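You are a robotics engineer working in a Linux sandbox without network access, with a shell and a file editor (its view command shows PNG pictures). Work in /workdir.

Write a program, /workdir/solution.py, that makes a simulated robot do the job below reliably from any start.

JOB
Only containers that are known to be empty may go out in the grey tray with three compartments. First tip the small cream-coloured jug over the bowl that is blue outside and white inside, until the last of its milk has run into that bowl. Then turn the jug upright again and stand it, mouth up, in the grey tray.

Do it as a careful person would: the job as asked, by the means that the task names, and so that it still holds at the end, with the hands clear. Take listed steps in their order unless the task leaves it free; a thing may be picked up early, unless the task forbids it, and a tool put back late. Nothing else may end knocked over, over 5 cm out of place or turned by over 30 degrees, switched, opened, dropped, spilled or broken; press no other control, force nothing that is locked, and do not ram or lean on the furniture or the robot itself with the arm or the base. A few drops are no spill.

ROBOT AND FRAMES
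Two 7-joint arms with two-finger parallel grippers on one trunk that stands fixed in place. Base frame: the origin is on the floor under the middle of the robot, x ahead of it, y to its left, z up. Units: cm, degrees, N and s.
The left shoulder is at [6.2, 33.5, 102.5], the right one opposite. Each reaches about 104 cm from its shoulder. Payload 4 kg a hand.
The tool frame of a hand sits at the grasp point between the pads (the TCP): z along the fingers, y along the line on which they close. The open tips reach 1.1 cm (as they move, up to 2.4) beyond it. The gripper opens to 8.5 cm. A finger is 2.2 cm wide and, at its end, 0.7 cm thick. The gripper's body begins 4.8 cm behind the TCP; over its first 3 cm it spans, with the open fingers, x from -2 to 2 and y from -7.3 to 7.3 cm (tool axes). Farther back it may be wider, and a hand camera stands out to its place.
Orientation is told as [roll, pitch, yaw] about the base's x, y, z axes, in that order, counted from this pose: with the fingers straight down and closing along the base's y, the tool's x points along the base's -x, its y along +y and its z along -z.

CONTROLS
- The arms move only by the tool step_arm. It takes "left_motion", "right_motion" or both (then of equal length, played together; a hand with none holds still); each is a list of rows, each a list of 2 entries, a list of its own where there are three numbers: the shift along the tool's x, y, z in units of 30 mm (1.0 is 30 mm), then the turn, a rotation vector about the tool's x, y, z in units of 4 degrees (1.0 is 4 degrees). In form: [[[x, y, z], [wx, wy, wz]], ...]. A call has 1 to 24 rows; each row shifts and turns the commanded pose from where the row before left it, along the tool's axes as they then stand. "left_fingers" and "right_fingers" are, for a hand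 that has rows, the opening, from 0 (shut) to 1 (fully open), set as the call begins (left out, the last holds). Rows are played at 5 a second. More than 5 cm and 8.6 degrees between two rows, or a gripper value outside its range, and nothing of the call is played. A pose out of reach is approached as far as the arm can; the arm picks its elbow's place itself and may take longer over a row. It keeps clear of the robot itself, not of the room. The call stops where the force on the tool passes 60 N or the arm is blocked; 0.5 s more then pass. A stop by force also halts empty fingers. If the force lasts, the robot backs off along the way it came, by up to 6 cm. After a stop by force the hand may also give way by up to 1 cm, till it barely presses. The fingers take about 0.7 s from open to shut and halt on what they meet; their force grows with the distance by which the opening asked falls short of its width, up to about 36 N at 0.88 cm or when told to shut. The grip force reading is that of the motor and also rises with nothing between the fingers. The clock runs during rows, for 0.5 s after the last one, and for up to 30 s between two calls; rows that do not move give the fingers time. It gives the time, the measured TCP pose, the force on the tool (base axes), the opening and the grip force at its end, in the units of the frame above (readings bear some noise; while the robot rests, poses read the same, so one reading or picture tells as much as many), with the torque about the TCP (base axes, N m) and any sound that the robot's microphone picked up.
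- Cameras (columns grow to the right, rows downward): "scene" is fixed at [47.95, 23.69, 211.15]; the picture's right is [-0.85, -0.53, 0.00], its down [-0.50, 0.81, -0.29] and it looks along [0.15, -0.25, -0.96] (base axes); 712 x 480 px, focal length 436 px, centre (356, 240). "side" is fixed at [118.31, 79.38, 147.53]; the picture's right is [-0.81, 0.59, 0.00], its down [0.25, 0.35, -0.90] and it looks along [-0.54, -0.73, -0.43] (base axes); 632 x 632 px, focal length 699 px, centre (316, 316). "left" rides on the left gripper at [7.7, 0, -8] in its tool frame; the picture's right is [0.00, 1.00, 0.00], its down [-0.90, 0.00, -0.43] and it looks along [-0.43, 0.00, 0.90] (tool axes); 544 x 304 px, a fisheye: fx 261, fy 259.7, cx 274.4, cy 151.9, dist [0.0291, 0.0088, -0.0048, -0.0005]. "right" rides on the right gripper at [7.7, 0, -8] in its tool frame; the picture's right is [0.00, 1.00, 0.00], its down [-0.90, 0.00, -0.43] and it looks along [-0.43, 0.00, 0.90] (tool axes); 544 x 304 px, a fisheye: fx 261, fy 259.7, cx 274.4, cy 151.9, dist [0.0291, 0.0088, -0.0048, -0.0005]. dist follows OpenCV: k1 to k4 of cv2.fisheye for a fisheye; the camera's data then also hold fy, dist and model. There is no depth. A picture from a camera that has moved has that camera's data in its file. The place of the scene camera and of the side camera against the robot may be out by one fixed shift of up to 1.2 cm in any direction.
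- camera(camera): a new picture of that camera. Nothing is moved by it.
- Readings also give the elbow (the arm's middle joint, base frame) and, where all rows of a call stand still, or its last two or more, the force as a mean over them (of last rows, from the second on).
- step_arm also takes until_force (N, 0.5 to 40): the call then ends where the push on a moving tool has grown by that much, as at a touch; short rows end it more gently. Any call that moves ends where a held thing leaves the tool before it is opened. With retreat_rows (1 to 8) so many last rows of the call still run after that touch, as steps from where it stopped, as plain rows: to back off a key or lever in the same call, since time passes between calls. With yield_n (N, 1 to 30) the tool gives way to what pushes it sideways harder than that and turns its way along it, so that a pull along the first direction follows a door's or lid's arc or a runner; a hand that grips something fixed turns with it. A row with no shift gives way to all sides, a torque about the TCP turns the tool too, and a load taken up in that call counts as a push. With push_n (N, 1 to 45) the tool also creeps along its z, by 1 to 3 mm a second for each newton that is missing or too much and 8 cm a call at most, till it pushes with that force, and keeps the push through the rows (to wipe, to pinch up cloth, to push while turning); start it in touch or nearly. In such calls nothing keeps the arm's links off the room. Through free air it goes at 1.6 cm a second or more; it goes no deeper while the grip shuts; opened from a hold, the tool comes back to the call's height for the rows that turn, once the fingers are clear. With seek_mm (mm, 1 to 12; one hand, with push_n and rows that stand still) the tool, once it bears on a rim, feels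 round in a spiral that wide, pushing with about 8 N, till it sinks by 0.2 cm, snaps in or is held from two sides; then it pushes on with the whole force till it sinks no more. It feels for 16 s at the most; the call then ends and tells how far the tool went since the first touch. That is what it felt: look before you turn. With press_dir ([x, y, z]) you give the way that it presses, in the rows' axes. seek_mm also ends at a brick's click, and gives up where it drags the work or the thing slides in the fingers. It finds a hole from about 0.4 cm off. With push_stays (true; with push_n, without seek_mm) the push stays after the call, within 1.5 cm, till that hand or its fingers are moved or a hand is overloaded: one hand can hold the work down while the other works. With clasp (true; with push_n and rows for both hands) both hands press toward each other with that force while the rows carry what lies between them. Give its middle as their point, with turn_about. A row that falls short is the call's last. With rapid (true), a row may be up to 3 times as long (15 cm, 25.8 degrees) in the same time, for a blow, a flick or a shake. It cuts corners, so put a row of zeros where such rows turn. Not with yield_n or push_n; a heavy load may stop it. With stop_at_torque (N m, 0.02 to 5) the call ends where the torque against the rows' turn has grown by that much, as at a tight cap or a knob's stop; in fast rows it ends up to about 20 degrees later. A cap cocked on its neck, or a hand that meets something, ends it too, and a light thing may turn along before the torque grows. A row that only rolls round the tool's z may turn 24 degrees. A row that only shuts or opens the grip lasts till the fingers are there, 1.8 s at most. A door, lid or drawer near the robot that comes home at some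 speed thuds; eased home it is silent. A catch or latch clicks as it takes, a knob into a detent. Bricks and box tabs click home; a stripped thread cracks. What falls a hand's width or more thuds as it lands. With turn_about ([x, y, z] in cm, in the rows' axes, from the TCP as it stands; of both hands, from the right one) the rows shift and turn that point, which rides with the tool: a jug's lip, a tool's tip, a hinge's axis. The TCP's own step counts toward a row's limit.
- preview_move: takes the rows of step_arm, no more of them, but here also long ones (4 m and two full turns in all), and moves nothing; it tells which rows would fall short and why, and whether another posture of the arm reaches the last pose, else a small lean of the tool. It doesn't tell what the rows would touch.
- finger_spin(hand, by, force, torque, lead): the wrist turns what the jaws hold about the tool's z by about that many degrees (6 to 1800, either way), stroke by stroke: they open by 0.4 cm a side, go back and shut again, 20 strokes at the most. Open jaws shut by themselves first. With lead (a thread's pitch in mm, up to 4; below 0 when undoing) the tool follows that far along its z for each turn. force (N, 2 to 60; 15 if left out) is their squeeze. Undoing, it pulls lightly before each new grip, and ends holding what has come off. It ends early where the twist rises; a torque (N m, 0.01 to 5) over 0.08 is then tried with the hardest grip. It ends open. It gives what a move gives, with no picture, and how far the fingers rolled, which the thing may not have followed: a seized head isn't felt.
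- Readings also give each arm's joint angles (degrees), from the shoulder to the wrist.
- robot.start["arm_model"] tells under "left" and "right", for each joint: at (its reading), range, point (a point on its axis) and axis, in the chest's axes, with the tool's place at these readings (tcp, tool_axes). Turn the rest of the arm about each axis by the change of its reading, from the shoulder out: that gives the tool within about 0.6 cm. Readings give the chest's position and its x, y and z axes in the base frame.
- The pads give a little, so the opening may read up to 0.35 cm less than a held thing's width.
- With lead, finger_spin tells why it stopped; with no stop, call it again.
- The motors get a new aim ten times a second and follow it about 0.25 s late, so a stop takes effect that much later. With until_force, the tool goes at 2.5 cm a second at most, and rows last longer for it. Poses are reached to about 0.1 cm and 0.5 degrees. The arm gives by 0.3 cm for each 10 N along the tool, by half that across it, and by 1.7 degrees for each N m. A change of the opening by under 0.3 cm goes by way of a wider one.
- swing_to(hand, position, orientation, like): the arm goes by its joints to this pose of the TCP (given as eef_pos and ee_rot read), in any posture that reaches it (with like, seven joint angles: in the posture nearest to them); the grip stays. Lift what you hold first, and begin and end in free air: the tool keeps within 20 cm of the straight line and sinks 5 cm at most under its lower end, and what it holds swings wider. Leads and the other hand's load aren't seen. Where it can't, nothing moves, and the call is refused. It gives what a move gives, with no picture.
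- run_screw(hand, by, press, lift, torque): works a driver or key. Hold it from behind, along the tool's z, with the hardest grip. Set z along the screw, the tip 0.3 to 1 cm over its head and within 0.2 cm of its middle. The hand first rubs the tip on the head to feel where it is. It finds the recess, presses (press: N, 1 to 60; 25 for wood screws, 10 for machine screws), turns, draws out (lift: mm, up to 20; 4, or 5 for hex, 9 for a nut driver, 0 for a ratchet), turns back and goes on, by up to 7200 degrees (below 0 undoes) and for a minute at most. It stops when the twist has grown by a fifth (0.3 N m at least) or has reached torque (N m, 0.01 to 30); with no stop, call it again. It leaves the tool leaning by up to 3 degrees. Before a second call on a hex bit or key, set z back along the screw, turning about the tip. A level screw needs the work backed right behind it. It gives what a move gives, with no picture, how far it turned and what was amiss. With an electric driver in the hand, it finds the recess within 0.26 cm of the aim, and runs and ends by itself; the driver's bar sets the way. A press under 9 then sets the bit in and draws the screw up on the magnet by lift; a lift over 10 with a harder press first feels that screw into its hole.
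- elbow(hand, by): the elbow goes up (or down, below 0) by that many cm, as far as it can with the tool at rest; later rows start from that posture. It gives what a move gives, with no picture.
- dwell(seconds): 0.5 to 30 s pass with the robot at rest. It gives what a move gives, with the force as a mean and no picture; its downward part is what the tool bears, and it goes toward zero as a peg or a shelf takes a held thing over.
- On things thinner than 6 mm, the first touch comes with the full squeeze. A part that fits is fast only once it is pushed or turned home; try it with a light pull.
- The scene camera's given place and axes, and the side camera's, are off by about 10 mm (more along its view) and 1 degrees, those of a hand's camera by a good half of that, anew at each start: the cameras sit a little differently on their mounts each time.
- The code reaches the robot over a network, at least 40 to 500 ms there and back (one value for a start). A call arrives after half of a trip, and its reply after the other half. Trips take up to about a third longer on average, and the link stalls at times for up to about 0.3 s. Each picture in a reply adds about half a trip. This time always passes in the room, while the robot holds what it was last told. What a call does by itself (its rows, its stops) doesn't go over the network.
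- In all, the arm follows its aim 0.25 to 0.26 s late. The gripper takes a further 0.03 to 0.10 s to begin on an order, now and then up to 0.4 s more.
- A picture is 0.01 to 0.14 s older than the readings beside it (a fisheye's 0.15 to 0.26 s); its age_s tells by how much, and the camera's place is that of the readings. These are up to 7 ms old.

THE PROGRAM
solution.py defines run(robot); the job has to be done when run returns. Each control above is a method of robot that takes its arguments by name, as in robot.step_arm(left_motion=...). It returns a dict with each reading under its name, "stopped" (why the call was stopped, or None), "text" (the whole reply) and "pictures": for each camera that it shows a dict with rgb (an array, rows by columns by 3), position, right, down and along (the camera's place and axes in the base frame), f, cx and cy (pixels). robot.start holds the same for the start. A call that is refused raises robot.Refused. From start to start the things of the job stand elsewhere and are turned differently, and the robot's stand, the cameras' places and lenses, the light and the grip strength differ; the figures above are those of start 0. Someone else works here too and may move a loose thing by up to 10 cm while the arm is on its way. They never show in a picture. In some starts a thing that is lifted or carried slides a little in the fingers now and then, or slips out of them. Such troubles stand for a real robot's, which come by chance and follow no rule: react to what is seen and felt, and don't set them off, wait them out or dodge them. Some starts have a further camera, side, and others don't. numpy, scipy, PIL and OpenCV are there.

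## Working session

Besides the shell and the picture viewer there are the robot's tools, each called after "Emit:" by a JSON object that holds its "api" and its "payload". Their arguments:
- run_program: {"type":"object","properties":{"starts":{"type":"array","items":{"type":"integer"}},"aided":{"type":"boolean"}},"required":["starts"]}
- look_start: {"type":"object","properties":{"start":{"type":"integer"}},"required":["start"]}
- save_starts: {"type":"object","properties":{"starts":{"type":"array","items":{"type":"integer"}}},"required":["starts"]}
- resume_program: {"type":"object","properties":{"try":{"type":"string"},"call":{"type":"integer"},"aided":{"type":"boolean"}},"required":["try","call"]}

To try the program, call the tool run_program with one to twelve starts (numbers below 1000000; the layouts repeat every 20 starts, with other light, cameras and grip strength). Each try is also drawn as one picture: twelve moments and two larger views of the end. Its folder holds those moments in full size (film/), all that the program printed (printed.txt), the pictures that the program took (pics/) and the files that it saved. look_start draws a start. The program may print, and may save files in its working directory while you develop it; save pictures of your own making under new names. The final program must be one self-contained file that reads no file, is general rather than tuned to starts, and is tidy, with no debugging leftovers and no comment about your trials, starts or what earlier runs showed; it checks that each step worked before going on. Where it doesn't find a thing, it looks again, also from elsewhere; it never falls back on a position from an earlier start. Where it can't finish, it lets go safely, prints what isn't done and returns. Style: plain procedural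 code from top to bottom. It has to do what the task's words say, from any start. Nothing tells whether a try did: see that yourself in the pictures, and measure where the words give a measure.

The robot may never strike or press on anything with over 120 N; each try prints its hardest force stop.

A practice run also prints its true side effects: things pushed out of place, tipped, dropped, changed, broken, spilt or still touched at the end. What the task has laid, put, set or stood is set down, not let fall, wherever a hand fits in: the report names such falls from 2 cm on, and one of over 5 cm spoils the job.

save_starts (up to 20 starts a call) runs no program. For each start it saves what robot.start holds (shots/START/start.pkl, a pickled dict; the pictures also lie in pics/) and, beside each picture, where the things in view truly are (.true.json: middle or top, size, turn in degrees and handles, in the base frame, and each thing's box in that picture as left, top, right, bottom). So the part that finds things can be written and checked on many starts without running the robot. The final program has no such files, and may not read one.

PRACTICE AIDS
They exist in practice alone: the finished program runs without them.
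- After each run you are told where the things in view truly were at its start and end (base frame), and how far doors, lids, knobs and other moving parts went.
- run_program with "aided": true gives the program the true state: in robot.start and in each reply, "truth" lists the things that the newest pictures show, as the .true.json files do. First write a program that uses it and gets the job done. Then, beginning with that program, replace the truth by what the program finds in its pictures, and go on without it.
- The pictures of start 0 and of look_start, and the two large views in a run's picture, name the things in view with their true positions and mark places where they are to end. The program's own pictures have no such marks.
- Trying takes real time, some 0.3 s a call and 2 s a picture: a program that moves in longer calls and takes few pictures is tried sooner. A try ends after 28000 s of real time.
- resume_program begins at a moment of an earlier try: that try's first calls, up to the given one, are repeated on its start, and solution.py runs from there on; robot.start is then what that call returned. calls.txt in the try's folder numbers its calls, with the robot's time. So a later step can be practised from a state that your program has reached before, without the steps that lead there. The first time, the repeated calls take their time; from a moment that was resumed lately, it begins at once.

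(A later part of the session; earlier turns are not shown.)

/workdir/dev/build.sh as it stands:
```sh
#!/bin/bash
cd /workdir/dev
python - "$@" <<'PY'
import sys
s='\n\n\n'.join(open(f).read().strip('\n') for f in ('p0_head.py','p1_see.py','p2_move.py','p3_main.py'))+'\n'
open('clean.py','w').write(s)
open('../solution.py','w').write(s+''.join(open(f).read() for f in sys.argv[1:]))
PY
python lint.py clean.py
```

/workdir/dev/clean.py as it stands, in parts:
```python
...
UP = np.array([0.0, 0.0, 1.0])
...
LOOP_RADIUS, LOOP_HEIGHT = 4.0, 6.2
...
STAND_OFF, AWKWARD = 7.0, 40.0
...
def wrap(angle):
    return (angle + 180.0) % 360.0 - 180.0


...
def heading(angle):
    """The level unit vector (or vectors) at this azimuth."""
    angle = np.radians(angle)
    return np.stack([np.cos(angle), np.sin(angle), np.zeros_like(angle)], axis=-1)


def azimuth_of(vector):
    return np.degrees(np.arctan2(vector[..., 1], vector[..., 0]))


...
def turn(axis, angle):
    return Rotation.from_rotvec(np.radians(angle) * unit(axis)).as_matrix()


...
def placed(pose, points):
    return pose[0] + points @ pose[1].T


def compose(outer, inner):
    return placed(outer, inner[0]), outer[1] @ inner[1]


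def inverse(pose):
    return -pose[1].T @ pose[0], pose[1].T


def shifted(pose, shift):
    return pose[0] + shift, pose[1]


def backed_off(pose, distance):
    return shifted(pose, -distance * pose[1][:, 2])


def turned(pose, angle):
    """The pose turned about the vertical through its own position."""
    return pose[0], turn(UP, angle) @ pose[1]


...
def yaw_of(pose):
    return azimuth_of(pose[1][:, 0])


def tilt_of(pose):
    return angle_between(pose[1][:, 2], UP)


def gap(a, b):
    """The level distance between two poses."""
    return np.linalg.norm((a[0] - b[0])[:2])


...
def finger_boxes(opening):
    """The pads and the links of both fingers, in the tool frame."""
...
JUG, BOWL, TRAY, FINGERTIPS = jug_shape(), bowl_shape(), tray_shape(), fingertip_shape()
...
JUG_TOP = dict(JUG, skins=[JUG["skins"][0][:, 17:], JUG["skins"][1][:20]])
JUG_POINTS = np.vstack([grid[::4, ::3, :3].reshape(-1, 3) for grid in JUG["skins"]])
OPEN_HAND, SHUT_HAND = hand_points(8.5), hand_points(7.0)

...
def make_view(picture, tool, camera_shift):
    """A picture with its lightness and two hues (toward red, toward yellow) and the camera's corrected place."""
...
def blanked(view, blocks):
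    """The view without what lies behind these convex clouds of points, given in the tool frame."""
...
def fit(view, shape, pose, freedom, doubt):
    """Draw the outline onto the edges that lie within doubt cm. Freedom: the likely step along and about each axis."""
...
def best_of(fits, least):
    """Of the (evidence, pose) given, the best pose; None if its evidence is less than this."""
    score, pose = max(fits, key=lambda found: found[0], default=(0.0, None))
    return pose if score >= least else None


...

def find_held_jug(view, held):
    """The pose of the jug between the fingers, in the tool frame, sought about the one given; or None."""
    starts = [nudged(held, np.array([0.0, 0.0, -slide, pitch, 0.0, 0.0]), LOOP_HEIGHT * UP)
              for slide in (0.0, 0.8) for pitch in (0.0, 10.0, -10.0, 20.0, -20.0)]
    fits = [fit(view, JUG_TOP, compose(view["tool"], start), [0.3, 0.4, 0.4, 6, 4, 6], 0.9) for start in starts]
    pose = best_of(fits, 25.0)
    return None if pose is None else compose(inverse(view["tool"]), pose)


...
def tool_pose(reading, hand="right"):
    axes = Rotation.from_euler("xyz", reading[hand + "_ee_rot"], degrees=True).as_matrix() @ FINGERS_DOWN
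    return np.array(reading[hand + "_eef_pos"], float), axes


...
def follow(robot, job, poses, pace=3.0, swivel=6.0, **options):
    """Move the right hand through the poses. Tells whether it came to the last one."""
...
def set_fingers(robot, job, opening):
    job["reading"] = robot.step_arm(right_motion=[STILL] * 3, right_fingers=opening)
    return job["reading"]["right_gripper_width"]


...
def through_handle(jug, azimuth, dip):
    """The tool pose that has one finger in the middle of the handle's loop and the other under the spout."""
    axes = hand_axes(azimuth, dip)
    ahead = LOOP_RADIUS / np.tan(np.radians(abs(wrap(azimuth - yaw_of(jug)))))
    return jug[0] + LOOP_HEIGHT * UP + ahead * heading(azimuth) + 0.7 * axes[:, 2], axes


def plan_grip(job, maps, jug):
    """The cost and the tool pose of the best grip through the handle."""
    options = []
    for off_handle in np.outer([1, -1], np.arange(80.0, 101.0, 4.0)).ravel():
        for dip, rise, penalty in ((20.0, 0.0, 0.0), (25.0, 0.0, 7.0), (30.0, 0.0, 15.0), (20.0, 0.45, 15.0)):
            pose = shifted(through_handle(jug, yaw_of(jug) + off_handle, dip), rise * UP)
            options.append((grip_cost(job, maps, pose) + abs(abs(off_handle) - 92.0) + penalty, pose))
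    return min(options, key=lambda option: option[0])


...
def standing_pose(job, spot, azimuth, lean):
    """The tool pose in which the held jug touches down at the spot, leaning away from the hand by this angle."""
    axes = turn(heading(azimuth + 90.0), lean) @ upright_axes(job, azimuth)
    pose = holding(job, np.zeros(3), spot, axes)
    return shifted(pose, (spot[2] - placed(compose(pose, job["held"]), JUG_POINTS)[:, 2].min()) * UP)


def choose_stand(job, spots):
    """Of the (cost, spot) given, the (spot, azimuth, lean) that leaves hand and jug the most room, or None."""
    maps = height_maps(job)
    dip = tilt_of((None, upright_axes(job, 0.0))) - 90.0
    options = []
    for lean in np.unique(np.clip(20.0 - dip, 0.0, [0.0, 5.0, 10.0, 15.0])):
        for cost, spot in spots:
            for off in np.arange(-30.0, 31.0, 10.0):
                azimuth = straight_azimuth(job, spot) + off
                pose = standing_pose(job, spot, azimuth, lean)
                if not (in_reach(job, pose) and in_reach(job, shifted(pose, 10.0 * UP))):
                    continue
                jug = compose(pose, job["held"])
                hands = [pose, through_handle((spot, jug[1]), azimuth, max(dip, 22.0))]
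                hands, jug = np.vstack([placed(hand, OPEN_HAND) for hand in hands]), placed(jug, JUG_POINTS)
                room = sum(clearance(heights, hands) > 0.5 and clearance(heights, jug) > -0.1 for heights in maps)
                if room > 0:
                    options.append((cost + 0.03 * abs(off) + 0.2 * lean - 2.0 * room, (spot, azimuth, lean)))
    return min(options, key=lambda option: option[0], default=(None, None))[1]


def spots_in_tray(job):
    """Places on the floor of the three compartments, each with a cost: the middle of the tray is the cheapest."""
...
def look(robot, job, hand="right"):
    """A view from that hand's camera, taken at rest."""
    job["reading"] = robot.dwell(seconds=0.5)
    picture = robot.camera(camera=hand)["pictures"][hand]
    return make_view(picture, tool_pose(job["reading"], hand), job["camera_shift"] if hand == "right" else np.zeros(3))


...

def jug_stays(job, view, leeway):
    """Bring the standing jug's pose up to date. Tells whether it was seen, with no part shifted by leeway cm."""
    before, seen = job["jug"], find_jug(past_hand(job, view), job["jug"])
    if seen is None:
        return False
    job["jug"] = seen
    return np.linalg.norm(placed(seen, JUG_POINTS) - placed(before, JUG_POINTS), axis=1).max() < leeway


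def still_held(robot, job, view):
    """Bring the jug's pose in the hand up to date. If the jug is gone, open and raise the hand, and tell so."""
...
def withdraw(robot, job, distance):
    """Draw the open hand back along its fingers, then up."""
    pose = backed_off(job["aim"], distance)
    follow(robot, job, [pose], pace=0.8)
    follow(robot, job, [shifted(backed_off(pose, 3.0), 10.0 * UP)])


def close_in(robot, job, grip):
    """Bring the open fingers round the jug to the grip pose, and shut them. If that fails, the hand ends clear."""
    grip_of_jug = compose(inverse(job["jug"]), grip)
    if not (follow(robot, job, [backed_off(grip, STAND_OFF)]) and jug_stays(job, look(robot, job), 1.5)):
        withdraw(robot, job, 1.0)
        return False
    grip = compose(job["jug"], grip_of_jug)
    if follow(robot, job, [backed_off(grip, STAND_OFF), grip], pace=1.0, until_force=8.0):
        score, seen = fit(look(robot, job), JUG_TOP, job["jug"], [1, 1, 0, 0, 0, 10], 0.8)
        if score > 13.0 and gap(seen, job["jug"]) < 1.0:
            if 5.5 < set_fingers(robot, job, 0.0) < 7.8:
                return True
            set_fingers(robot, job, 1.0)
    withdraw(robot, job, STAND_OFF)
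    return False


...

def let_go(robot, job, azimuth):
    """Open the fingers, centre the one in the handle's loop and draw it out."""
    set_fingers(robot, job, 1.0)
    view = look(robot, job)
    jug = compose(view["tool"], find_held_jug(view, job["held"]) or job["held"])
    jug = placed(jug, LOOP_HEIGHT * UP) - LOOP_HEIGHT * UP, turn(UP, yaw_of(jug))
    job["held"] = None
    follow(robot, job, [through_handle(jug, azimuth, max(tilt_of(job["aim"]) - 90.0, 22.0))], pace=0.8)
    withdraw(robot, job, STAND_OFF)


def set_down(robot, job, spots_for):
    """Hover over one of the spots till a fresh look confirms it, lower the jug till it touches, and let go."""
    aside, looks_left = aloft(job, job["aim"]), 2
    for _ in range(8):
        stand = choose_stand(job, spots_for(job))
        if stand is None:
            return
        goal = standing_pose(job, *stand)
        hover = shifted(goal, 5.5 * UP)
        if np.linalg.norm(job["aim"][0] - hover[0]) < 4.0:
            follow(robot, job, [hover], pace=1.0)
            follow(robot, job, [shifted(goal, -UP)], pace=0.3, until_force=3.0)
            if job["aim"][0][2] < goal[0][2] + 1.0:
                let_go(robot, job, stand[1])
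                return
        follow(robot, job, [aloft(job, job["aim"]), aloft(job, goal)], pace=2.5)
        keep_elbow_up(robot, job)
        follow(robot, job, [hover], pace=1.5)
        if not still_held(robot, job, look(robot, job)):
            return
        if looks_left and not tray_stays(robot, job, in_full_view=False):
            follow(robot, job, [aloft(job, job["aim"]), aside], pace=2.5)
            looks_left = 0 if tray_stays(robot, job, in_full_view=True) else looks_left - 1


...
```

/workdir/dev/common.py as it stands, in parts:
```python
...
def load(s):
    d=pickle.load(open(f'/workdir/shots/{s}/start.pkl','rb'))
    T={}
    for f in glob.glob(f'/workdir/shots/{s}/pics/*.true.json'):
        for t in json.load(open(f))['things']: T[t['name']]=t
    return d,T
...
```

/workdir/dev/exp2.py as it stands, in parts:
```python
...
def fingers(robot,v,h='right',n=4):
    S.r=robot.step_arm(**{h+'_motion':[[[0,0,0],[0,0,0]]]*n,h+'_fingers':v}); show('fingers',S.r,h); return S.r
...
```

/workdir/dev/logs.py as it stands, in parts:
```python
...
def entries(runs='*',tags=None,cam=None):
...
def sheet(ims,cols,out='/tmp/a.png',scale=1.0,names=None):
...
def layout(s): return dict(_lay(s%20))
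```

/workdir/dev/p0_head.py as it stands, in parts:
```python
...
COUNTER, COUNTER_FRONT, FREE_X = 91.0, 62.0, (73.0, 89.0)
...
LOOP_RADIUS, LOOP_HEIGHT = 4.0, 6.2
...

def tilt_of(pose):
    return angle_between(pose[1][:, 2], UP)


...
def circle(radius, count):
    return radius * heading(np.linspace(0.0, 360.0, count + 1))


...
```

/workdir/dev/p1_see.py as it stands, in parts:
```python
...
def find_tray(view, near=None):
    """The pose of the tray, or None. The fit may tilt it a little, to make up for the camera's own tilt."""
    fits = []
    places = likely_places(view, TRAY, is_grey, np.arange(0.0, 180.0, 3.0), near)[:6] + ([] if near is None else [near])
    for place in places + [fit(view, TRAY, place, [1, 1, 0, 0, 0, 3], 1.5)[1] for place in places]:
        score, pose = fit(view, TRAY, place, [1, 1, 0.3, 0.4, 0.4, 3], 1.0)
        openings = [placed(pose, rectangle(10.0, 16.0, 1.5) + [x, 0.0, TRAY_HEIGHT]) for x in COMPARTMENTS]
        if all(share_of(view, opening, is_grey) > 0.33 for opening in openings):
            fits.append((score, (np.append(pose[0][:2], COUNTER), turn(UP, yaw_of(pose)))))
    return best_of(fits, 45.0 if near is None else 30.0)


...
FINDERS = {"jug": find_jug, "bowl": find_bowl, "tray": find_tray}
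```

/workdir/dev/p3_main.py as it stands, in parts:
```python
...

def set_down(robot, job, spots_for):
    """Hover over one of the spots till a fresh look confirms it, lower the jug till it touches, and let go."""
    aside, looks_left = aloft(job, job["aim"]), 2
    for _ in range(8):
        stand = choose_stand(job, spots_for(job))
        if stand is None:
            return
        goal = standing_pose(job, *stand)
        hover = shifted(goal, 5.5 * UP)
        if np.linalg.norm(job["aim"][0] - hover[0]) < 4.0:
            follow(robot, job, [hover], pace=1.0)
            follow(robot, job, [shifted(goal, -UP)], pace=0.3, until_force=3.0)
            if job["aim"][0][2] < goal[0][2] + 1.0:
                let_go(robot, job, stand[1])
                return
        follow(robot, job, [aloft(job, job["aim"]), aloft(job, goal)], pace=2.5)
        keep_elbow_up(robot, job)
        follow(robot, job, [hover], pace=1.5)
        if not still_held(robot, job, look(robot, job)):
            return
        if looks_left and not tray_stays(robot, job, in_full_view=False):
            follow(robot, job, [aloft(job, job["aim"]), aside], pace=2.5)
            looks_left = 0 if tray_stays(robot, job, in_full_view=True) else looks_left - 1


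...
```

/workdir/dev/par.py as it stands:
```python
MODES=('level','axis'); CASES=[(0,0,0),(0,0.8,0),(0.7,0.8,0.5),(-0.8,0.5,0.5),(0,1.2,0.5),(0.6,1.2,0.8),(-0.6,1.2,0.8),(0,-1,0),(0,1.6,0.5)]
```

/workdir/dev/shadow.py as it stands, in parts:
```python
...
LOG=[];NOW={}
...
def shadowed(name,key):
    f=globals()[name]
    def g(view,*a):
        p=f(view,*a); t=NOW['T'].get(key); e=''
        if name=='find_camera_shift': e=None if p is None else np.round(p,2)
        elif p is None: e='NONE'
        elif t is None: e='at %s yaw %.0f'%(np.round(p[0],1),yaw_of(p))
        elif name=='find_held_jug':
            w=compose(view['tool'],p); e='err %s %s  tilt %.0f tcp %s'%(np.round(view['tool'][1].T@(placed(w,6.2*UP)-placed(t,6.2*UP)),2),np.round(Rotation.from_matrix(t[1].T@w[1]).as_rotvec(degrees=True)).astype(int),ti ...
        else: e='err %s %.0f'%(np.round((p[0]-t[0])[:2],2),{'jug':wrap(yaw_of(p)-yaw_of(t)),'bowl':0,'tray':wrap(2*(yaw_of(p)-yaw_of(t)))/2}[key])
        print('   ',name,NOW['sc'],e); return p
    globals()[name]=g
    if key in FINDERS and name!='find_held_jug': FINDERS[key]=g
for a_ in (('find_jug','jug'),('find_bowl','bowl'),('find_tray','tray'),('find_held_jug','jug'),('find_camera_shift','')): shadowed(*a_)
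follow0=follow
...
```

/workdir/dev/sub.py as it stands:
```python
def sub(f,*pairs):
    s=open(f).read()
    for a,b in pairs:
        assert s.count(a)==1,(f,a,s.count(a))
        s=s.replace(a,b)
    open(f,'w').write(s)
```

```bash
cd /workdir/dev; python - <<'E'
from sub import sub
sub('p0_head.py',
('''JUG_POINTS = np.vstack([grid[::4, ::3, :3].reshape(-1, 3) for grid in JUG["skins"]])
''','''JUG_POINTS = np.vstack([grid[::4, ::3, :3].reshape(-1, 3) for grid in JUG["skins"]])
'''))
sub('p1_see.py',
('''def find_held_jug(view, held):
''','''def find_jug_top(view, near, least):
    """The pose of the standing jug, sought right at the one given by the part that shows past the fingers; or None."""
    return best_of([fit(view, JUG_TOP, near, [1, 1, 0, 0, 0, 10], 0.8)], least)


def find_held_jug(view, held):
'''))
sub('p2_move.py',
('''def plan_grip(job, maps, jug):
''','''def out_of_handle(jug, azimuth, dip):
    """Two tool poses: the open finger centred in the handle's loop, and drawn out of it.

    The way between them is flatter than the finger, which so sinks from the top of the loop and cannot lift the jug.
    """
    centred = through_handle(jug, azimuth, max(dip, 24.0))
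    return centred, shifted(backed_off(centred, 4.2), -UP)


def plan_grip(job, maps, jug):
'''),
("hands = [pose, through_handle((spot, jug[1]), azimuth, max(dip, 22.0))]","hands = [pose, *out_of_handle((spot, jug[1]), azimuth, dip)]"))
sub('p3_main.py',
('''def jug_stays(job, view, leeway):
''','''def jug_shift(before, after):
    """How far the part of the jug that has moved most is from where it was."""
    return np.linalg.norm(placed(after, JUG_POINTS) - placed(before, JUG_POINTS), axis=1).max()


def jug_stays(job, view, leeway):
'''),
("    return np.linalg.norm(placed(seen, JUG_POINTS) - placed(before, JUG_POINTS), axis=1).max() < leeway\n","    return jug_shift(before, seen) < leeway\n"),
('''        score, seen = fit(look(robot, job), JUG_TOP, job["jug"], [1, 1, 0, 0, 0, 10], 0.8)
        if score > 13.0 and gap(seen, job["jug"]) < 1.0:
''','''        seen = find_jug_top(look(robot, job), job["jug"], 13.0)
        if seen is not None and gap(seen, job["jug"]) < 1.0:
'''),
('''def let_go(robot, job, azimuth):
    """Open the fingers, centre the one in the handle's loop and draw it out."""
    set_fingers(robot, job, 1.0)
    view = look(robot, job)
    jug = compose(view["tool"], find_held_jug(view, job["held"]) or job["held"])
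    jug = placed(jug, LOOP_HEIGHT * UP) - LOOP_HEIGHT * UP, turn(UP, yaw_of(jug))
    job["held"] = None
    follow(robot, job, [through_handle(jug, azimuth, max(tilt_of(job["aim"]) - 90.0, 22.0))], pace=0.8)
    withdraw(robot, job, STAND_OFF)
''','''def let_go(robot, job, floor, azimuth):
    """Open the fingers and draw the one in the handle's loop out. If the jug comes along, bring it back and repeat."""
    set_fingers(robot, job, 1.0)
    dip = tilt_of(job["aim"]) - 90.0
    for _ in range(3):
        view = look(robot, job)
        jug = compose(view["tool"], find_held_jug(view, job["held"]) or job["held"])
        jug = np.append(placed(jug, LOOP_HEIGHT * UP)[:2], floor), turn(UP, yaw_of(jug))
        follow(robot, job, out_of_handle(jug, azimuth, dip)[:1], pace=0.8)
        jug = find_jug_top(look(robot, job), jug, 13.0) or jug
        centred, free = out_of_handle(jug, azimuth, dip)
        follow(robot, job, [centred, free], pace=0.4)
        seen = find_jug_top(look(robot, job), jug, 25.0)
        if seen is not None and jug_shift(jug, seen) < 0.7:
            break
        follow(robot, job, [centred], pace=0.6)
        job["held"] = compose(inverse(centred), jug)
    job["held"] = None
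    withdraw(robot, job, STAND_OFF)
'''),
("let_go(robot, job, stand[1])","let_go(robot, job, stand[0][2], stand[1])"))
E
bash build.sh; python - <<'E'
# does the stricter room check still find a stand for every logged hold?
import pickle,glob,numpy as np
import clean as c, clean_v17 as o
from logs import layout
n=0
for f in sorted(glob.glob('/workdir/runs/01[3-6]_start*/log.pkl')):
    L=pickle.load(open(f,'rb')); s=int(f.split('_start')[1].split('/')[0])
    S=[l for l in L if l['tag']=='set_down']
    if not S: continue
    job=dict(S[-1]['job'],held=S[-1]['held'],shoulder=np.array([6.2,-33.5,102.5])); job['tray']=layout(s)['tray']
    a,b=[m.choose_stand(job,m.spots_in_tray(job)) for m in (o,c)]; n+=1
    if b is None or np.linalg.norm(a[0]-b[0])>0.1 or abs(a[1]-b[1])>1: print(s,a,b)
print(n)
E
```

```text
undefined: [] unused: []
long lines: [] lines 1028
51 (array([80. , 26. , 91.4]), np.float64(28.876908191829436), np.float64(2.4742384272701514)) (array([82. , 26. , 91.4]), np.float64(28.130510599557347), np.float64(2.4742384272701514))
31
```

```bash
cd /workdir/dev; cat > scen5.py <<'E'

# scenario: repeated releases, some with a wrong first pass
OUT=[]; ERR={'n':0,'d':0}
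ooh=out_of_handle
def out_of_handle(jug,az,dip):
    P=ooh(jug,az,dip)
    if ERR['n']>0 and NOW['stack'][-1]=='let_go':
        ERR['n']-=1; a=shifted(P[0],ERR['d']*UP); return a,backed_off(a,4.2)
    return P
def st(l):
    j=l['things']['jug']; h=compose(inverse(j),l['tool']); return 'tilt %.0f tcp %s'%(tilt_of(j),np.round(h[0],1))
def run0(robot):
    s=robot.start; rng=np.random.default_rng(SEED)
    job={"reading":s,"aim":tool_pose(s),"held":None,"camera_shift":np.array(SHIFT),"shoulder":np.array(s["chest position"])+s["arm_model"]["right"]["point"][1]}
    NOW['job']=job; job['tray']=(np.array([80.,30,91]),turn(UP,-90)); job['bowl']=(np.array([70.8,-39.4,91]),np.eye(3))
    for trial in range(TRIALS):
        v=look(robot,job); job['held']=compose(inverse(v['tool']),NOW['T']['jug'])
        if not still_held(robot,job,v): break
        spot,az,lean=choose_stand(job,spots_in_tray(job))
        if trial: lean=rng.uniform(8,15)
        goal=standing_pose(job,spot,az,lean)
        follow(robot,job,[shifted(goal,5.5*UP)],pace=1.0); follow(robot,job,[shifted(goal,-UP)],pace=0.3,until_force=3.0)
        ERR.update(n=2*(trial%3==2),d=rng.uniform(0.8,1.2)); e=ERR['n']*ERR['d']/2
        n=len(LOG); let_go(robot,job,spot[2],az); m=len(LOG); look(robot,job); j=NOW['T']['jug']; j0=LOG[n]['things']['jug']
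        OUT.append('%d err %.1f lean %.0f looks %d open: %s | centred: %s | left tilt %.0f moved %s %.0f'%(trial,e,lean,m-n,st(LOG[n]),st(LOG[n+1]),tilt_of(j),np.round(j[0]-j0[0],1),wrap(yaw_of(j)-yaw_of(j0))))
        if tilt_of(j)>3 or j[0][2]>91.8: break
        az=yaw_of(j)+rng.uniform(88,102); g=through_handle(j,az,24.)
        follow(robot,job,[backed_off(g,7)]); follow(robot,job,[g],pace=1.0)
        g=shifted(through_handle(j,az,rng.uniform(7,14)),0.7*UP); follow(robot,job,[backed_off(g,rng.uniform(0,1.2))],pace=0.5)
        set_fingers(robot,job,0.0); follow(robot,job,[shifted(job['aim'],6*UP)],pace=1.5)
run1=run
def run(robot):
    try: run1(robot)
    finally: print('\n'.join(OUT))
E
echo "SEED=2; TRIALS=15; SHIFT=[0.245,-0.04,-1.07]" > par.py; bash build.sh shadow.py scen5.py par.py
```

```text
undefined: [] unused: []
long lines: [] lines 1028
```

Emit:
{"api": "resume_program", "payload": {"try": "020_start58218", "call": 65, "aided": true}}

```text
start 58218: the program ran to its end; ended at 372 s after 129 calls; force stops 0; side effects: none; picture: runs/032_start58218/film.png
truly, at the start (base frame, cm): milk jug middle [78.0, -20.3, 96.0], turned -11.0 degrees; clean cereal bowl middle [70.8, -39.4, 94.4], turned 106.0 degrees; cutlery tray middle [80.0, 30.0, 93.2], turned -90.0 degrees
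truly, at the end (base frame, cm): milk jug middle [78.4, 28.5, 96.4], turned 0.0 degrees; clean cereal bowl middle [70.8, -39.4, 94.4], turned 106.0 degrees; cutlery tray middle [80.1, 30.0, 93.2], turned -90.0 degrees; used spoon middle [97.5, 31.0, 91.9], turned -93.0 degrees; used fork middle [103.5, 30.0, 92.1], turned -86.0 degrees; cutlery drawer middle [90.1, 10.3, 75.1], slid to 0.0 (shut 0.0, open 42.0)
truly, parts that move: cutlery drawer slides from 0 (shut) to 420 (open) mm: 0 at the start, 0 to 0 on the way, 0 at the end; bowl drawer slides from 0 (shut) to 420 (open) mm: 0 at the start, 0 to 0 on the way, 0 at the end
  SHORT [-0.1 -0.  -7. ] 0 [ 21  74  30   2 -91  75  68]
0 err 0.0 lean 10 looks 3 open: tilt 0 tcp [0.  1.  7.5] | centred: tilt 0 tcp [0.2 0.7 6. ] | left tilt 0 moved [0. 0. 0.] 0
1 err 0.0 lean 12 looks 9 open: tilt 3 tcp [-0.1  1.1  7.2] | centred: tilt 0 tcp [0.1 0.9 6. ] | left tilt 0 moved [ 0.5  0.7 -0.3] 2
2 err 1.0 lean 13 looks 9 open: tilt 0 tcp [-0.1  0.7  7.5] | centred: tilt 0 tcp [0.3 0.7 7. ] | left tilt 0 moved [0.5 0.2 0.1] -1
3 err 0.0 lean 11 looks 3 open: tilt 1 tcp [0.1 0.6 7.5] | centred: tilt 1 tcp [0.4 0.9 6. ] | left tilt 1 moved [ 0.2  0.7 -0. ] -3
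```

```bash
cd /workdir/dev; python - <<'E'
import numpy as np, clean as c
from logs import entries,sheet
L=list(entries('032')); ims=[];N=[]
for i,l in enumerate(L):
    j=l['things']['jug']; h=c.compose(c.inverse(j),l['tool'])
    v=c.make_view(l['pic'],l['tool'],l['shift']); st=(np.append(c.placed(j,6.2*c.UP)[:2],91.4),c.turn(c.UP,c.yaw_of(j)))
    s,p=c.fit(v,c.JUG_TOP,st,[1,1,0,0,0,10],0.8)
    print(i,l['tag'],'jug',np.round(j[0],1),'tilt %.0f yaw %.0f'%(c.tilt_of(j),c.yaw_of(j)),'tcp',np.round(h[0],1),'off %.0f'%c.azimuth_of(h[1][:,2]),'score %.0f shift %.2f'%(s,c.jug_shift(st,p)))
    if i in (5,7,8,11,17,19): ims.append(l['pic']['rgb']); N.append(str(i))
sheet(ims,3,names=N,scale=0.8,out='/tmp/c.png')
E
grep -E "SHORT|STOP" ../runs/032*/notes.txt | cut -c1-120
```

```text
0 run jug [83.8 14.9 96.8] tilt 12 yaw -81 tcp [ 0.3 -0.5  7. ] off 103 score 1 shift 1.60
1 let_go jug [84.  15.2 91.3] tilt 0 yaw -69 tcp [0.  1.  7.5] off 91 score 58 shift 0.20
2 let_go jug [84.  15.2 91.3] tilt 0 yaw -69 tcp [0.2 0.7 6. ] off 91 score 35 shift 0.16
3 let_go jug [84.  15.2 91.3] tilt 0 yaw -69 tcp [ 0.1 -3.3  6.8] off 91 score 59 shift 0.19
4 run jug [84.  15.2 91.3] tilt 0 yaw -69 tcp [  0.3 -12.6  20.9] off 91 score 62 shift 0.56
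5 run jug [84.  14.9 97.1] tilt 4 yaw -68 tcp [0.2 0.2 6.9] off 92 score -3 shift 1.20
6 let_go jug [84.4 14.8 91.6] tilt 3 yaw -55 tcp [-0.1  1.1  7.2] off 78 score 28 shift 0.34
7 let_go jug [84.9 15.5 91.3] tilt 0 yaw -53 tcp [0.1 0.9 6. ] off 76 score 28 shift 0.14
8 let_go jug [84.9 15.5 91.3] tilt 0 yaw -53 tcp [-0.7 -3.1  6.7] off 75 score 60 shift 0.20
9 let_go jug [84.9 15.5 91.3] tilt 0 yaw -53 tcp [0.4 0.6 6.1] off 75 score 34 shift 0.16
10 let_go jug [84.9 15.5 91.3] tilt 0 yaw -53 tcp [0.1 0.3 6. ] off 75 score 38 shift 0.16
11 let_go jug [84.9 15.5 91.3] tilt 0 yaw -53 tcp [-0.8 -3.3  6.6] off 75 score 62 shift 0.20
12 let_go jug [84.9 15.5 91.3] tilt 0 yaw -53 tcp [0.3 0.5 5.9] off 75 score 35 shift 0.16
13 let_go jug [84.9 15.5 91.3] tilt 0 yaw -53 tcp [0.2 0.3 6. ] off 75 score 37 shift 0.15
14 let_go jug [84.9 15.5 91.3] tilt 0 yaw -53 tcp [-0.6 -3.3  6.8] off 75 score 62 shift 0.17
15 run jug [84.9 15.5 91.3] tilt 0 yaw -53 tcp [ -3.  -12.   20.8] off 75 score 57 shift 0.65
16 run jug [85.2 15.6 97. ] tilt 3 yaw -48 tcp [ 0.3 -0.2  7. ] off 86 score -3 shift 0.64
17 let_go jug [84.4 15.2 91.3] tilt 0 yaw -46 tcp [-0.1  0.7  7.5] off 68 score 44 shift 0.16
18 let_go jug [84.4 15.2 91.3] tilt 0 yaw -46 tcp [0.3 0.7 7. ] off 68 score 33 shift 0.13
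19 let_go jug [84.4 15.2 91.3] tilt 0 yaw -46 tcp [-0.8 -2.6  8.7] off 68 score 55 shift 0.21
20 let_go jug [84.5 15.3 91.3] tilt 0 yaw -46 tcp [0.5 0.7 7.1] off 68 score 37 shift 0.21
21 let_go jug [84.7 15.4 91.4] tilt 1 yaw -47 tcp [0.7 0.8 5.6] off 69 score -6 shift 0.78
22 let_go jug [84.7 15.4 91.4] tilt 0 yaw -47 tcp [-0.7 -2.7  5.6] off 69 score 55 shift 0.15
23 let_go jug [84.7 15.4 91.4] tilt 0 yaw -47 tcp [0.7 0.7 5.8] off 69 score 26 shift 0.14
24 let_go jug [84.8 15.6 91.4] tilt 1 yaw -49 tcp [0.6 0.8 5.8] off 70 score 30 shift 0.25
25 let_go jug [84.9 15.5 91.4] tilt 0 yaw -48 tcp [-0.6 -2.8  6.5] off 70 score 57 shift 0.20
26 run jug [84.9 15.5 91.4] tilt 0 yaw -47 tcp [-2.7 -7.8 19.9] off 69 score 53 shift 0.60
27 run jug [85.2 15.6 97.2] tilt 2 yaw -45 tcp [ 0.2 -0.5  6.9] off 88 score 2 shift 1.15
28 let_go jug [76.3 27.8 91.4] tilt 1 yaw 3 tcp [0.1 0.6 7.5] off 69 score 48 shift 0.22
29 let_go jug [76.5 28.5 91.4] tilt 1 yaw -0 tcp [0.4 0.9 6. ] off 72 score 47 shift 0.35
30 let_go jug [76.5 28.5 91.4] tilt 1 yaw -0 tcp [-0.7 -2.8  6.6] off 72 score 57 shift 0.28
31 run jug [76.5 28.5 91.4] tilt 1 yaw -0 tcp [ -3.3 -11.3  20.9] off 72 score 74 shift 0.63
32 run jug [76.5 28.5 91.4] tilt 1 yaw -0 tcp [-1.5 -8.5 16.3] off 87 score 62 shift 0.47
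  STOP step_arm stopped in row 21 (right hand): the force on the tool changed by as much as was asked; the commanded
  SHORT [0.1 0.  1.2] 0 [ 27  66 -20  64 -23 -40  32]
  STOP step_arm stopped in row 21 (right hand): the force on the tool changed by as much as was asked; the commanded
  SHORT [ 0.1 -0.   1. ] 0 [ 52  65  44  54 -76  10  34]
  STOP step_arm stopped in row 21 (right hand): the force on the tool changed by as much as was asked; the commanded
  SHORT [-0.1  0.1  0.9] 0 [  51   63   39   59 -139    6  101]
  SHORT [-0.1  0.1  1. ] 1 [  40   60   14   53 -123   -5  107]
  SHORT [ 0.1  0.  -1. ] 0 [  52   60   36   66 -134    6  103]
  STOP step_arm stopped in row 21 (right hand): the force on the tool changed by as much as was asked; the commanded
  SHORT [ 0.  -0.2  1. ] 0 [ 31  69   9  35 -82  44  86]
  SHORT [-2.7 -2.5  5.9] 15 [ 20  76  22   3 -83  75  69]
  SHORT [-1.5 -8.6  8.5] 15 [ 20  76  24   2 -84  75  69]
  SHORT [-1.6 -7.8  7.1] 19 [ 20  77  23   1 -84  74  70]
  SHORT [-0.3 -0.1 -3.7] 1 [ 21  75  28   2 -88  75  68]
  SHORT [-0.1 -0.  -7. ] 0 [ 21  74  30   2 -91  75  68]
```

View /tmp/c.png

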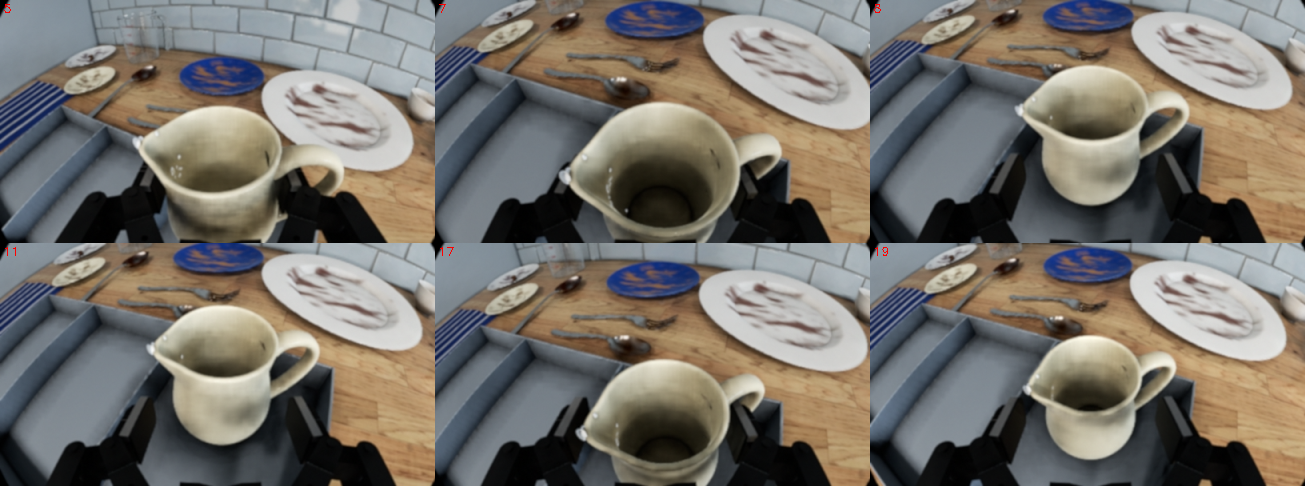

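```bash
cd /workdir/runs/032*; sed -n '/^ 17 right/,/^ 26 right/p' notes.txt | cut -c1-140; python - <<'E'
import pickle,numpy as np
L=pickle.load(open('log.pkl','rb'))
for i in range(17,26): print(i,np.round(L[i]['tool'][0],2),L[i]['force'])
E
```

```text
 17 right t=279 w=8.56 g=0 q=[  52   63   40   59 -139    6  101] ez=121 fz=0.00
    find_held_jug 29/-4/7 err [ 0.24 -0.02 -0.3 ] [ -4   3 -16]  tilt 0 tcp [-0.1  0.7  7.5]
 18 right t=282 w=8.56 g=0 q=[  42   60   16   54 -126   -5  109] ez=123 fz=0.30
 19 right t=286 w=8.56 g=0 q=[  48   55   28   65 -128    2  103] ez=126 fz=-0.20
 20 right t=290 w=8.56 g=0 q=[  40   60   13   54 -123   -6  108] ez=123 fz=3.20
    find_held_jug 28/21/21 err [0.   0.34 0.18] [ -1  -1 -17]  tilt 0 tcp [0.5 0.7 7.1]
  SHORT [-0.1  0.1  1. ] 1 [  40   60   14   53 -123   -5  107]
 21 right t=293 w=8.56 g=0 q=[  41   62   16   53 -123   -5  106] ez=123 fz=-0.60
  SHORT [ 0.1  0.  -1. ] 0 [  52   60   36   66 -134    6  103]
 22 right t=298 w=8.56 g=0 q=[  52   60   36   66 -134    6  103] ez=124 fz=-0.50
 23 right t=301 w=8.56 g=0 q=[  42   62   19   54 -127   -4  107] ez=122 fz=-0.30
    find_held_jug 33/17/9 err [-0.08  0.1   0.34] [  1   2 -16]  tilt 0 tcp [0.7 0.7 5.8]
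 24 right t=304 w=8.56 g=0 q=[  42   62   17   52 -126   -5  108] ez=122 fz=0.80
 25 right t=309 w=8.56 g=0 q=[  51   59   34   65 -130    5  100] ez=124 fz=0.00
< let_go None
 26 right t=316 w=8.56 g=0 q=[  42   40   10   70 -124  -11  113] ez=134 fz=-0.40
17 [84.86 15.75 98.82] [-0.6, -0.4, 0.0]
18 [85.15 15.48 98.32] [-0.8, 0.1, 0.3]
19 [ 81.97  14.01 100.04] [0.4, -0.7, -0.2]
20 [85.39 15.48 98.43] [-0.6, 0.0, 3.2]
21 [85.79 15.37 97.01] [-0.2, -1.1, -0.6]
22 [82.25 14.04 97.03] [0.0, 0.2, -0.5]
23 [85.7  15.36 97.19] [-0.2, 0.2, -0.3]
24 [85.91 15.58 97.25] [-0.2, -0.3, 0.8]
25 [82.39 14.11 97.93] [0.1, 0.2, 0.0]
```

```bash
cd /workdir/dev; cat > t_rel.py <<'E'
import numpy as np, clean as c, time, sys
from logs import entries
def find(view,near,steps,yaws):
    starts=[c.turned(c.shifted(near,np.array([x,y,0.])),yaw) for x,y in steps for yaw in yaws]
    fits=[c.fit(view,c.JUG_TOP,s,[1,1,0,0,0,10],0.7) for s in starts]
    return max(fits,key=lambda f:f[0])
ring=[(0,0)]+[tuple(0.8*c.heading(a)[:2]) for a in (0.,90.,180.,270.)]
R={k:[] for k in 'AB'}; prev=None; rng=np.random.default_rng(0); t0=time.time(); n=0
for l in entries(sys.argv[1],tags='let_go',cam='right'):
    if 'jug' not in l['things']: continue
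    j=l['things']['jug']; st=(np.append(c.placed(j,6.2*c.UP)[:2],91.4),c.turn(c.UP,c.yaw_of(j)))
    if j[0][2]<91.15: st=(st[0]-0.4*c.UP,st[1])
    h=c.compose(l['tool'],l['held']) if l['held'] is not None else None
    near=(np.append(h[0][:2],st[0][2]),c.turn(c.UP,c.yaw_of(h))) if h is not None and c.gap(h,st)<2.5 else c.turned(c.shifted(st,0.5*c.heading(rng.uniform(0,360))),rng.uniform(-12,12))
    v=c.make_view(l['pic'],l['tool'],l['shift']); line=''; bad=False
    for k,view in (('A',v),('B',c.blanked(v,c.finger_boxes(8.5)))):
        s,p=find(view,near,ring,np.arange(-24.,25,12)); n+=1
        e=(s,c.gap(p,st),abs(c.wrap(c.yaw_of(p)-c.yaw_of(st)))); R[k].append(e); line+=' %s score %.0f gap %.2f yaw %.0f'%(k,*e); bad|=e[1]>0.45 or e[2]>5 or s<22
    if bad: print(l['name'],'start off %.1f %.0f tilt %.0f'%(c.gap(near,st),c.wrap(c.yaw_of(near)-c.yaw_of(st)),c.tilt_of(j)),line)
for k in R: print(k,len(R[k]),np.round(np.percentile(R[k],[0,10,50,90,100],axis=0).T,2).tolist())
print((time.time()-t0)/n)
E
timeout 570 python t_rel.py 012,013,014,016,028,029,032
```

```text
012s32/22let_go start off 0.4 -16 tilt 1  A score 25 gap 0.19 yaw 31 B score 22 gap 0.59 yaw 3
016s132/19let_go start off 0.4 -14 tilt 2  A score 20 gap 0.35 yaw 17 B score 20 gap 0.34 yaw 17
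032s58218/2let_go start off 2.3 -8 tilt 0  A score 6 gap 3.17 yaw 18 B score 12 gap 0.32 yaw 19
032s58218/21let_go start off 0.4 -15 tilt 1  A score 2 gap 0.71 yaw 13 B score 3 gap 0.71 yaw 12
032s58218/23let_go start off 0.4 -16 tilt 0  A score 26 gap 0.11 yaw 0 B score 19 gap 0.08 yaw 0
032s58218/24let_go start off 0.3 -14 tilt 1  A score 30 gap 0.21 yaw 1 B score 21 gap 0.31 yaw 1
A 51 [[1.59, 26.59, 40.19, 61.22, 65.49], [0.1, 0.11, 0.17, 0.28, 3.17], [0.0, 0.2, 0.57, 1.38, 31.33]]
B 51 [[3.37, 22.25, 32.84, 57.27, 62.46], [0.08, 0.1, 0.19, 0.31, 0.71], [0.03, 0.28, 0.73, 2.18, 19.26]]
1.1515978551378436
```

```bash
cd /workdir/dev; python - <<'E'
from sub import sub
sub('t_rel.py',("def find(view,near,steps,yaws):","def find(view,near,steps,yaws,fr):"),("s,[1,1,0,0,0,10],0.7","s,fr,0.7"),
("    return max(fits,key=lambda f:f[0])","    s,p=max(fits,key=lambda f:f[0]); return s,(np.append(c.placed(p,6.2*c.UP)[:2],near[0][2]),c.turn(c.UP,c.yaw_of(p)))"),
("for k,view in (('A',v),('B',c.blanked(v,c.finger_boxes(8.5)))):","for k,fr in (('A',[1,1,0.1,1,1,10]),('B',[1,1,0.2,0,0,10])):"),
("find(view,near,ring,np.arange(-24.,25,12))","find(v,near,ring,np.arange(-24.,25,12),fr)"),("c.gap(h,st)<2.5","c.gap(h,st)<1.6"))
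E
timeout 570 python t_rel.py 012,013,014,016,028,029,032
```

```text
032s58218/21let_go start off 0.4 -15 tilt 1  A score 7 gap 0.74 yaw 35 B score 25 gap 0.30 yaw 50
A 51 [[7.3, 43.71, 58.87, 71.03, 73.31], [0.06, 0.14, 0.17, 0.26, 0.74], [0.03, 0.11, 0.35, 0.87, 35.13]]
B 51 [[24.52, 40.88, 53.51, 66.93, 70.2], [0.03, 0.14, 0.21, 0.28, 0.34], [0.0, 0.07, 0.61, 1.24, 50.35]]
0.9401374354081995
```

```bash
cd /workdir/dev; python - <<'E'
from sub import sub
sub('p1_see.py',
('''def find_jug_top(view, near, least):
    """The pose of the standing jug, sought right at the one given by the part that shows past the fingers; or None."""
    return best_of([fit(view, JUG_TOP, near, [1, 1, 0, 0, 0, 10], 0.8)], least)
''','''def find_released_jug(view, near):
    """The pose of the jug that stands between or just beyond the open fingers, sought about the one given; or None."""
    starts = [turned(shifted(near, shift), yaw) for shift in [np.zeros(3), *circle(0.8, 4)[1:]]
              for yaw in (0.0, 12.0, -12.0, 24.0, -24.0)]
    pose = best_of([fit(view, JUG_TOP, start, [1, 1, 0.1, 1, 1, 10], 0.7) for start in starts], 25.0)
    return None if pose is None else standing_at(placed(pose, LOOP_HEIGHT * UP), near[0][2], pose)
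'''),
('''fits.append((score, (np.append(pose[0][:2], COUNTER), turn(UP, yaw_of(pose)))))''','''fits.append((score, standing_at(pose[0], COUNTER, pose)))'''))
sub('p0_head.py',
('''def tilt_of(pose):
''','''def standing_at(position, floor, pose):
    """An upright pose on the floor under the position, facing the same way as the pose given."""
    return np.append(position[:2], floor), turn(UP, yaw_of(pose))


def tilt_of(pose):
'''))
s=open('p3_main.py').read()
a=s.index('def let_go'); b=s.index('def set_down')
s=s[:a]+'''def let_go(robot, job, floor, azimuth):
    """Open the fingers and draw the one in the handle's loop out. If the jug comes along, bring it back and repeat."""
    jug, dip = compose(job["aim"], job["held"]), tilt_of(job["aim"]) - 90.0
    jug = standing_at(jug[0], floor, jug)
    set_fingers(robot, job, 1.0)
    job["held"] = None
    for _ in range(3):
        for _ in range(2):
            jug = find_released_jug(look(robot, job), jug) or jug
            centred, free = out_of_handle(jug, azimuth, dip)
            follow(robot, job, [centred], pace=0.8)
        follow(robot, job, [free], pace=0.6)
        seen = find_released_jug(look(robot, job), jug)
        if seen is not None and clear_of_handle(job["aim"], seen):
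            break
        follow(robot, job, [centred], pace=0.6)
    withdraw(robot, job, STAND_OFF)


'''+s[b:]
open('p3_main.py','w').write(s)
sub('p3_main.py',
('''def jug_shift(before, after):
    """How far the part of the jug that has moved most is from where it was."""
    return np.linalg.norm(placed(after, JUG_POINTS) - placed(before, JUG_POINTS), axis=1).max()


''',''),
("    return jug_shift(before, seen) < leeway\n","    return np.linalg.norm(placed(seen, JUG_POINTS) - placed(before, JUG_POINTS), axis=1).max() < leeway\n"),
('''        seen = find_jug_top(look(robot, job), job["jug"], 13.0)
        if seen is not None and gap(seen, job["jug"]) < 1.0:
''','''        score, seen = fit(look(robot, job), JUG_TOP, job["jug"], [1, 1, 0, 0, 0, 10], 0.8)
        if score > 13.0 and gap(seen, job["jug"]) < 1.0:
'''))
sub('p2_move.py',
('''def plan_grip(job, maps, jug):
''','''def clear_of_handle(tool, jug):
    """Whether the handle's loop lies beyond the tips of the open fingers."""
    return placed(compose(inverse(tool), jug), np.array([LOOP_RADIUS, 0.0, LOOP_HEIGHT]))[2] > 2.3


def plan_grip(job, maps, jug):
'''))
sub('shadow.py',("('find_held_jug','jug'),","('find_held_jug','jug'),('find_released_jug','jug'),"),("if key in FINDERS and name!='find_held_jug'","if key in FINDERS and name=='find_'+key"))
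E
bash build.sh; python - <<'E'
import numpy as np, clean as c
from logs import entries
L=list(entries('031'))
for a,b in zip(L,L[1:]):
    ja,jb=a['things']['jug'],b['things']['jug']
    if not -4.3<c.compose(c.inverse(a['tool']),b['tool'])[0][2]<-3.0: continue
    st=c.standing_at(c.placed(ja,6.2*c.UP),91.4,ja)
    p=c.find_released_jug(c.make_view(b['pic'],b['tool'],b['shift']),st)
    z=lambda j:c.placed(c.compose(c.inverse(b['tool']),j),np.array([4,0,6.2]))[2]
    print('true tilt %.0f loop z %.1f | seen %s'%(c.tilt_of(jb),z(jb),None if p is None else '%.1f %s'%(z(p),c.clear_of_handle(b['tool'],p))))
E
```

```text
undefined: [] unused: []
long lines: [] lines 1034
true tilt 0 loop z 2.9 | seen 2.9 True
true tilt 0 loop z 3.4 | seen 3.4 True
true tilt 0 loop z 3.2 | seen 3.3 True
true tilt 5 loop z 2.0 | seen 2.2 False
true tilt 0 loop z 2.9 | seen 2.9 True
true tilt 10 loop z 0.5 | seen 1.5 False
true tilt 0 loop z 2.2 | seen 2.2 False
true tilt 8 loop z 0.1 | seen 0.7 False
true tilt 0 loop z 1.0 | seen 1.0 False
true tilt 16 loop z 0.1 | seen None
true tilt 1 loop z 1.1 | seen 1.2 False
true tilt 14 loop z 0.7 | seen None
```

```bash
cd /workdir/dev; python - <<'E'
from sub import sub
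sub('scen5.py',("choose_stand(job,spots_in_tray(job))","choose_stand(job,spots_in_tray(job)[50:])"),("rng.uniform(88,102)","rng.uniform(96,104)"),
("a=shifted(P[0],ERR['d']*UP); return","a=shifted(backed_off(P[0],-0.4),ERR['d']*UP); return"),
("'%d err %.1f lean %.0f looks %d open: %s | centred: %s | left tilt %.0f moved %s %.0f'%(trial,e,lean,m-n,st(LOG[n]),st(LOG[n+1]),","'%d err %.1f looks %d open: %s | left tilt %.0f moved %s %.0f'%(trial,e,m-n,st(LOG[n]),"))
E
echo "SEED=3; TRIALS=15; SHIFT=[0.245,-0.04,-1.07]" > par.py; bash build.sh shadow.py scen5.py par.py
```

```text
undefined: [] unused: []
long lines: [] lines 1034
```

Emit:
{"api": "resume_program", "payload": {"try": "020_start58218", "call": 65, "aided": true}}

```text
start 58218: the program ran to its end; ended at 771 s after 360 calls; force stops 0; side effects: none; picture: runs/033_start58218/film.png
truly, at the start (base frame, cm): milk jug middle [78.0, -20.3, 96.0], turned -11.0 degrees; clean cereal bowl middle [70.8, -39.4, 94.4], turned 106.0 degrees; cutlery tray middle [80.0, 30.0, 93.2], turned -90.0 degrees
truly, at the end (base frame, cm): milk jug middle [80.3, 9.5, 97.8], turned -117.0 degrees; clean cereal bowl middle [70.8, -39.4, 94.4], turned 106.0 degrees; cutlery tray middle [82.1, 30.0, 93.2], turned -86.0 degrees; used spoon middle [97.5, 31.0, 91.9], turned -93.0 degrees; used fork middle [103.5, 30.0, 92.1], turned -86.0 degrees; cutlery drawer middle [90.1, 10.3, 75.1], slid to 0.0 (shut 0.0, open 42.0)
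truly, parts that move: cutlery drawer slides from 0 (shut) to 420 (open) mm: 0 at the start, 0 to 0 on the way, 0 at the end; bowl drawer slides from 0 (shut) to 420 (open) mm: 0 at the start, 0 to 0 on the way, 0 at the end
MOVED jug [-3.5 -5.2  0.9] -40
0 err 0.0 looks 3 open: tilt 0 tcp [0.2 0.9 7.5] | left tilt 0 moved [0. 0. 0.] 0
1 err 0.0 looks 3 open: tilt 2 tcp [-0.2  0.3  7.4] | left tilt 0 moved [ 0.3 -0.  -0.2] 3
2 err 1.0 looks 3 open: tilt 0 tcp [-0.1 -0.4  7.6] | left tilt 0 moved [1.4 0.6 0. ] 2
3 err 0.0 looks 3 open: tilt 0 tcp [-0.1  0.   7.5] | left tilt 0 moved [1.9 0.4 0. ] -3
4 err 0.0 looks 3 open: tilt 0 tcp [-0.   0.2  7.3] | left tilt 0 moved [ 1.   0.3 -0.1] -3
5 err 1.0 looks 6 open: tilt 0 tcp [-0.1  0.1  7.7] | left tilt 0 moved [ 5.5 -0.1 -0.1] 5
6 err 0.0 looks 3 open: tilt 2 tcp [-0.1  0.9  6.9] | left tilt 0 moved [ 1.5  0.6 -0.2] -11
7 err 0.0 looks 3 open: tilt 1 tcp [-0.2  0.   7.3] | left tilt 0 moved [ 0.6  0.1 -0.2] 0
8 err 1.1 looks 3 open: tilt 1 tcp [-0.2  0.   7.2] | left tilt 0 moved [ 2.   0.2 -0.2] -1
9 err 0.0 looks 3 open: tilt 0 tcp [-0.4 -0.3  7.5] | left tilt 0 moved [ 1.5  0.4 -0.1] -5
10 err 0.0 looks 3 open: tilt 1 tcp [-0.  -0.1  7.7] | left tilt 0 moved [ 0.3  0.  -0.2] 3
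11 err 0.9 looks 6 open: tilt 1 tcp [-0.   0.5  7.3] | left tilt 0 moved [4.8 1.4 0. ] -1
12 err 0.0 looks 3 open: tilt 1 tcp [-0.2 -0.5  7.7] | left tilt 0 moved [ 0.6  0.2 -0.2] 3
13 err 0.0 looks 3 open: tilt 0 tcp [-0.2  0.3  7.8] | left tilt 0 moved [0. 0. 0.] 0
14 err 1.0 looks 3 open: tilt 2 tcp [-0.   0.1  7.8] | left tilt 30 moved [-2.3 -5.8  1.1] -58
```

```bash
cd /workdir/dev; bash build.sh; d=$(ls -d ../runs/* | tail -1); echo $d; grep -E "SHORT|NONE" $d/notes.txt | awk '{print $1,$2,$3,$4,$5,$6}' | tr '\n' ';' | cut -c1-900
```

```text
undefined: [] unused: []
long lines: [] lines 1034
../runs/033_start58218
SHORT [0. 0. 1.2] 0 [;SHORT [-0. -0. 0.8] 0 [;SHORT [-0.1 -0.1 0.8] 0 [;SHORT [-0.1 -0.1 0.9] 0 [;SHORT [-0. -0.1 0.9] 0 [;SHORT [0. 0. 0.8] 0 [;find_released_jug 13/-99/5 NONE   ;SHORT [-0.1 -0.1 0.8] 0 [;SHORT [-0.2 0.2 0.9] 0 [;SHORT [ 0.3 -0.2 -1. ];SHORT [-0.1 0.1 0.8] 0 [;SHORT [-0.1 0. 0.9] 0 [;SHORT [-0. -0. 0.9] 0 [;SHORT [0.1 0.1 0.8] 0 [;SHORT [-0.1 0. 0.9] 0 [;find_released_jug 22/-10/15 NONE   ;SHORT [-0.3 -0.2 0.9] 0 [;SHORT [ 0. -0. 0.8] 0;find_released_jug 25/-99/24 NONE   ;SHORT [-0.1 -0.1 0.9] 0 [;
```

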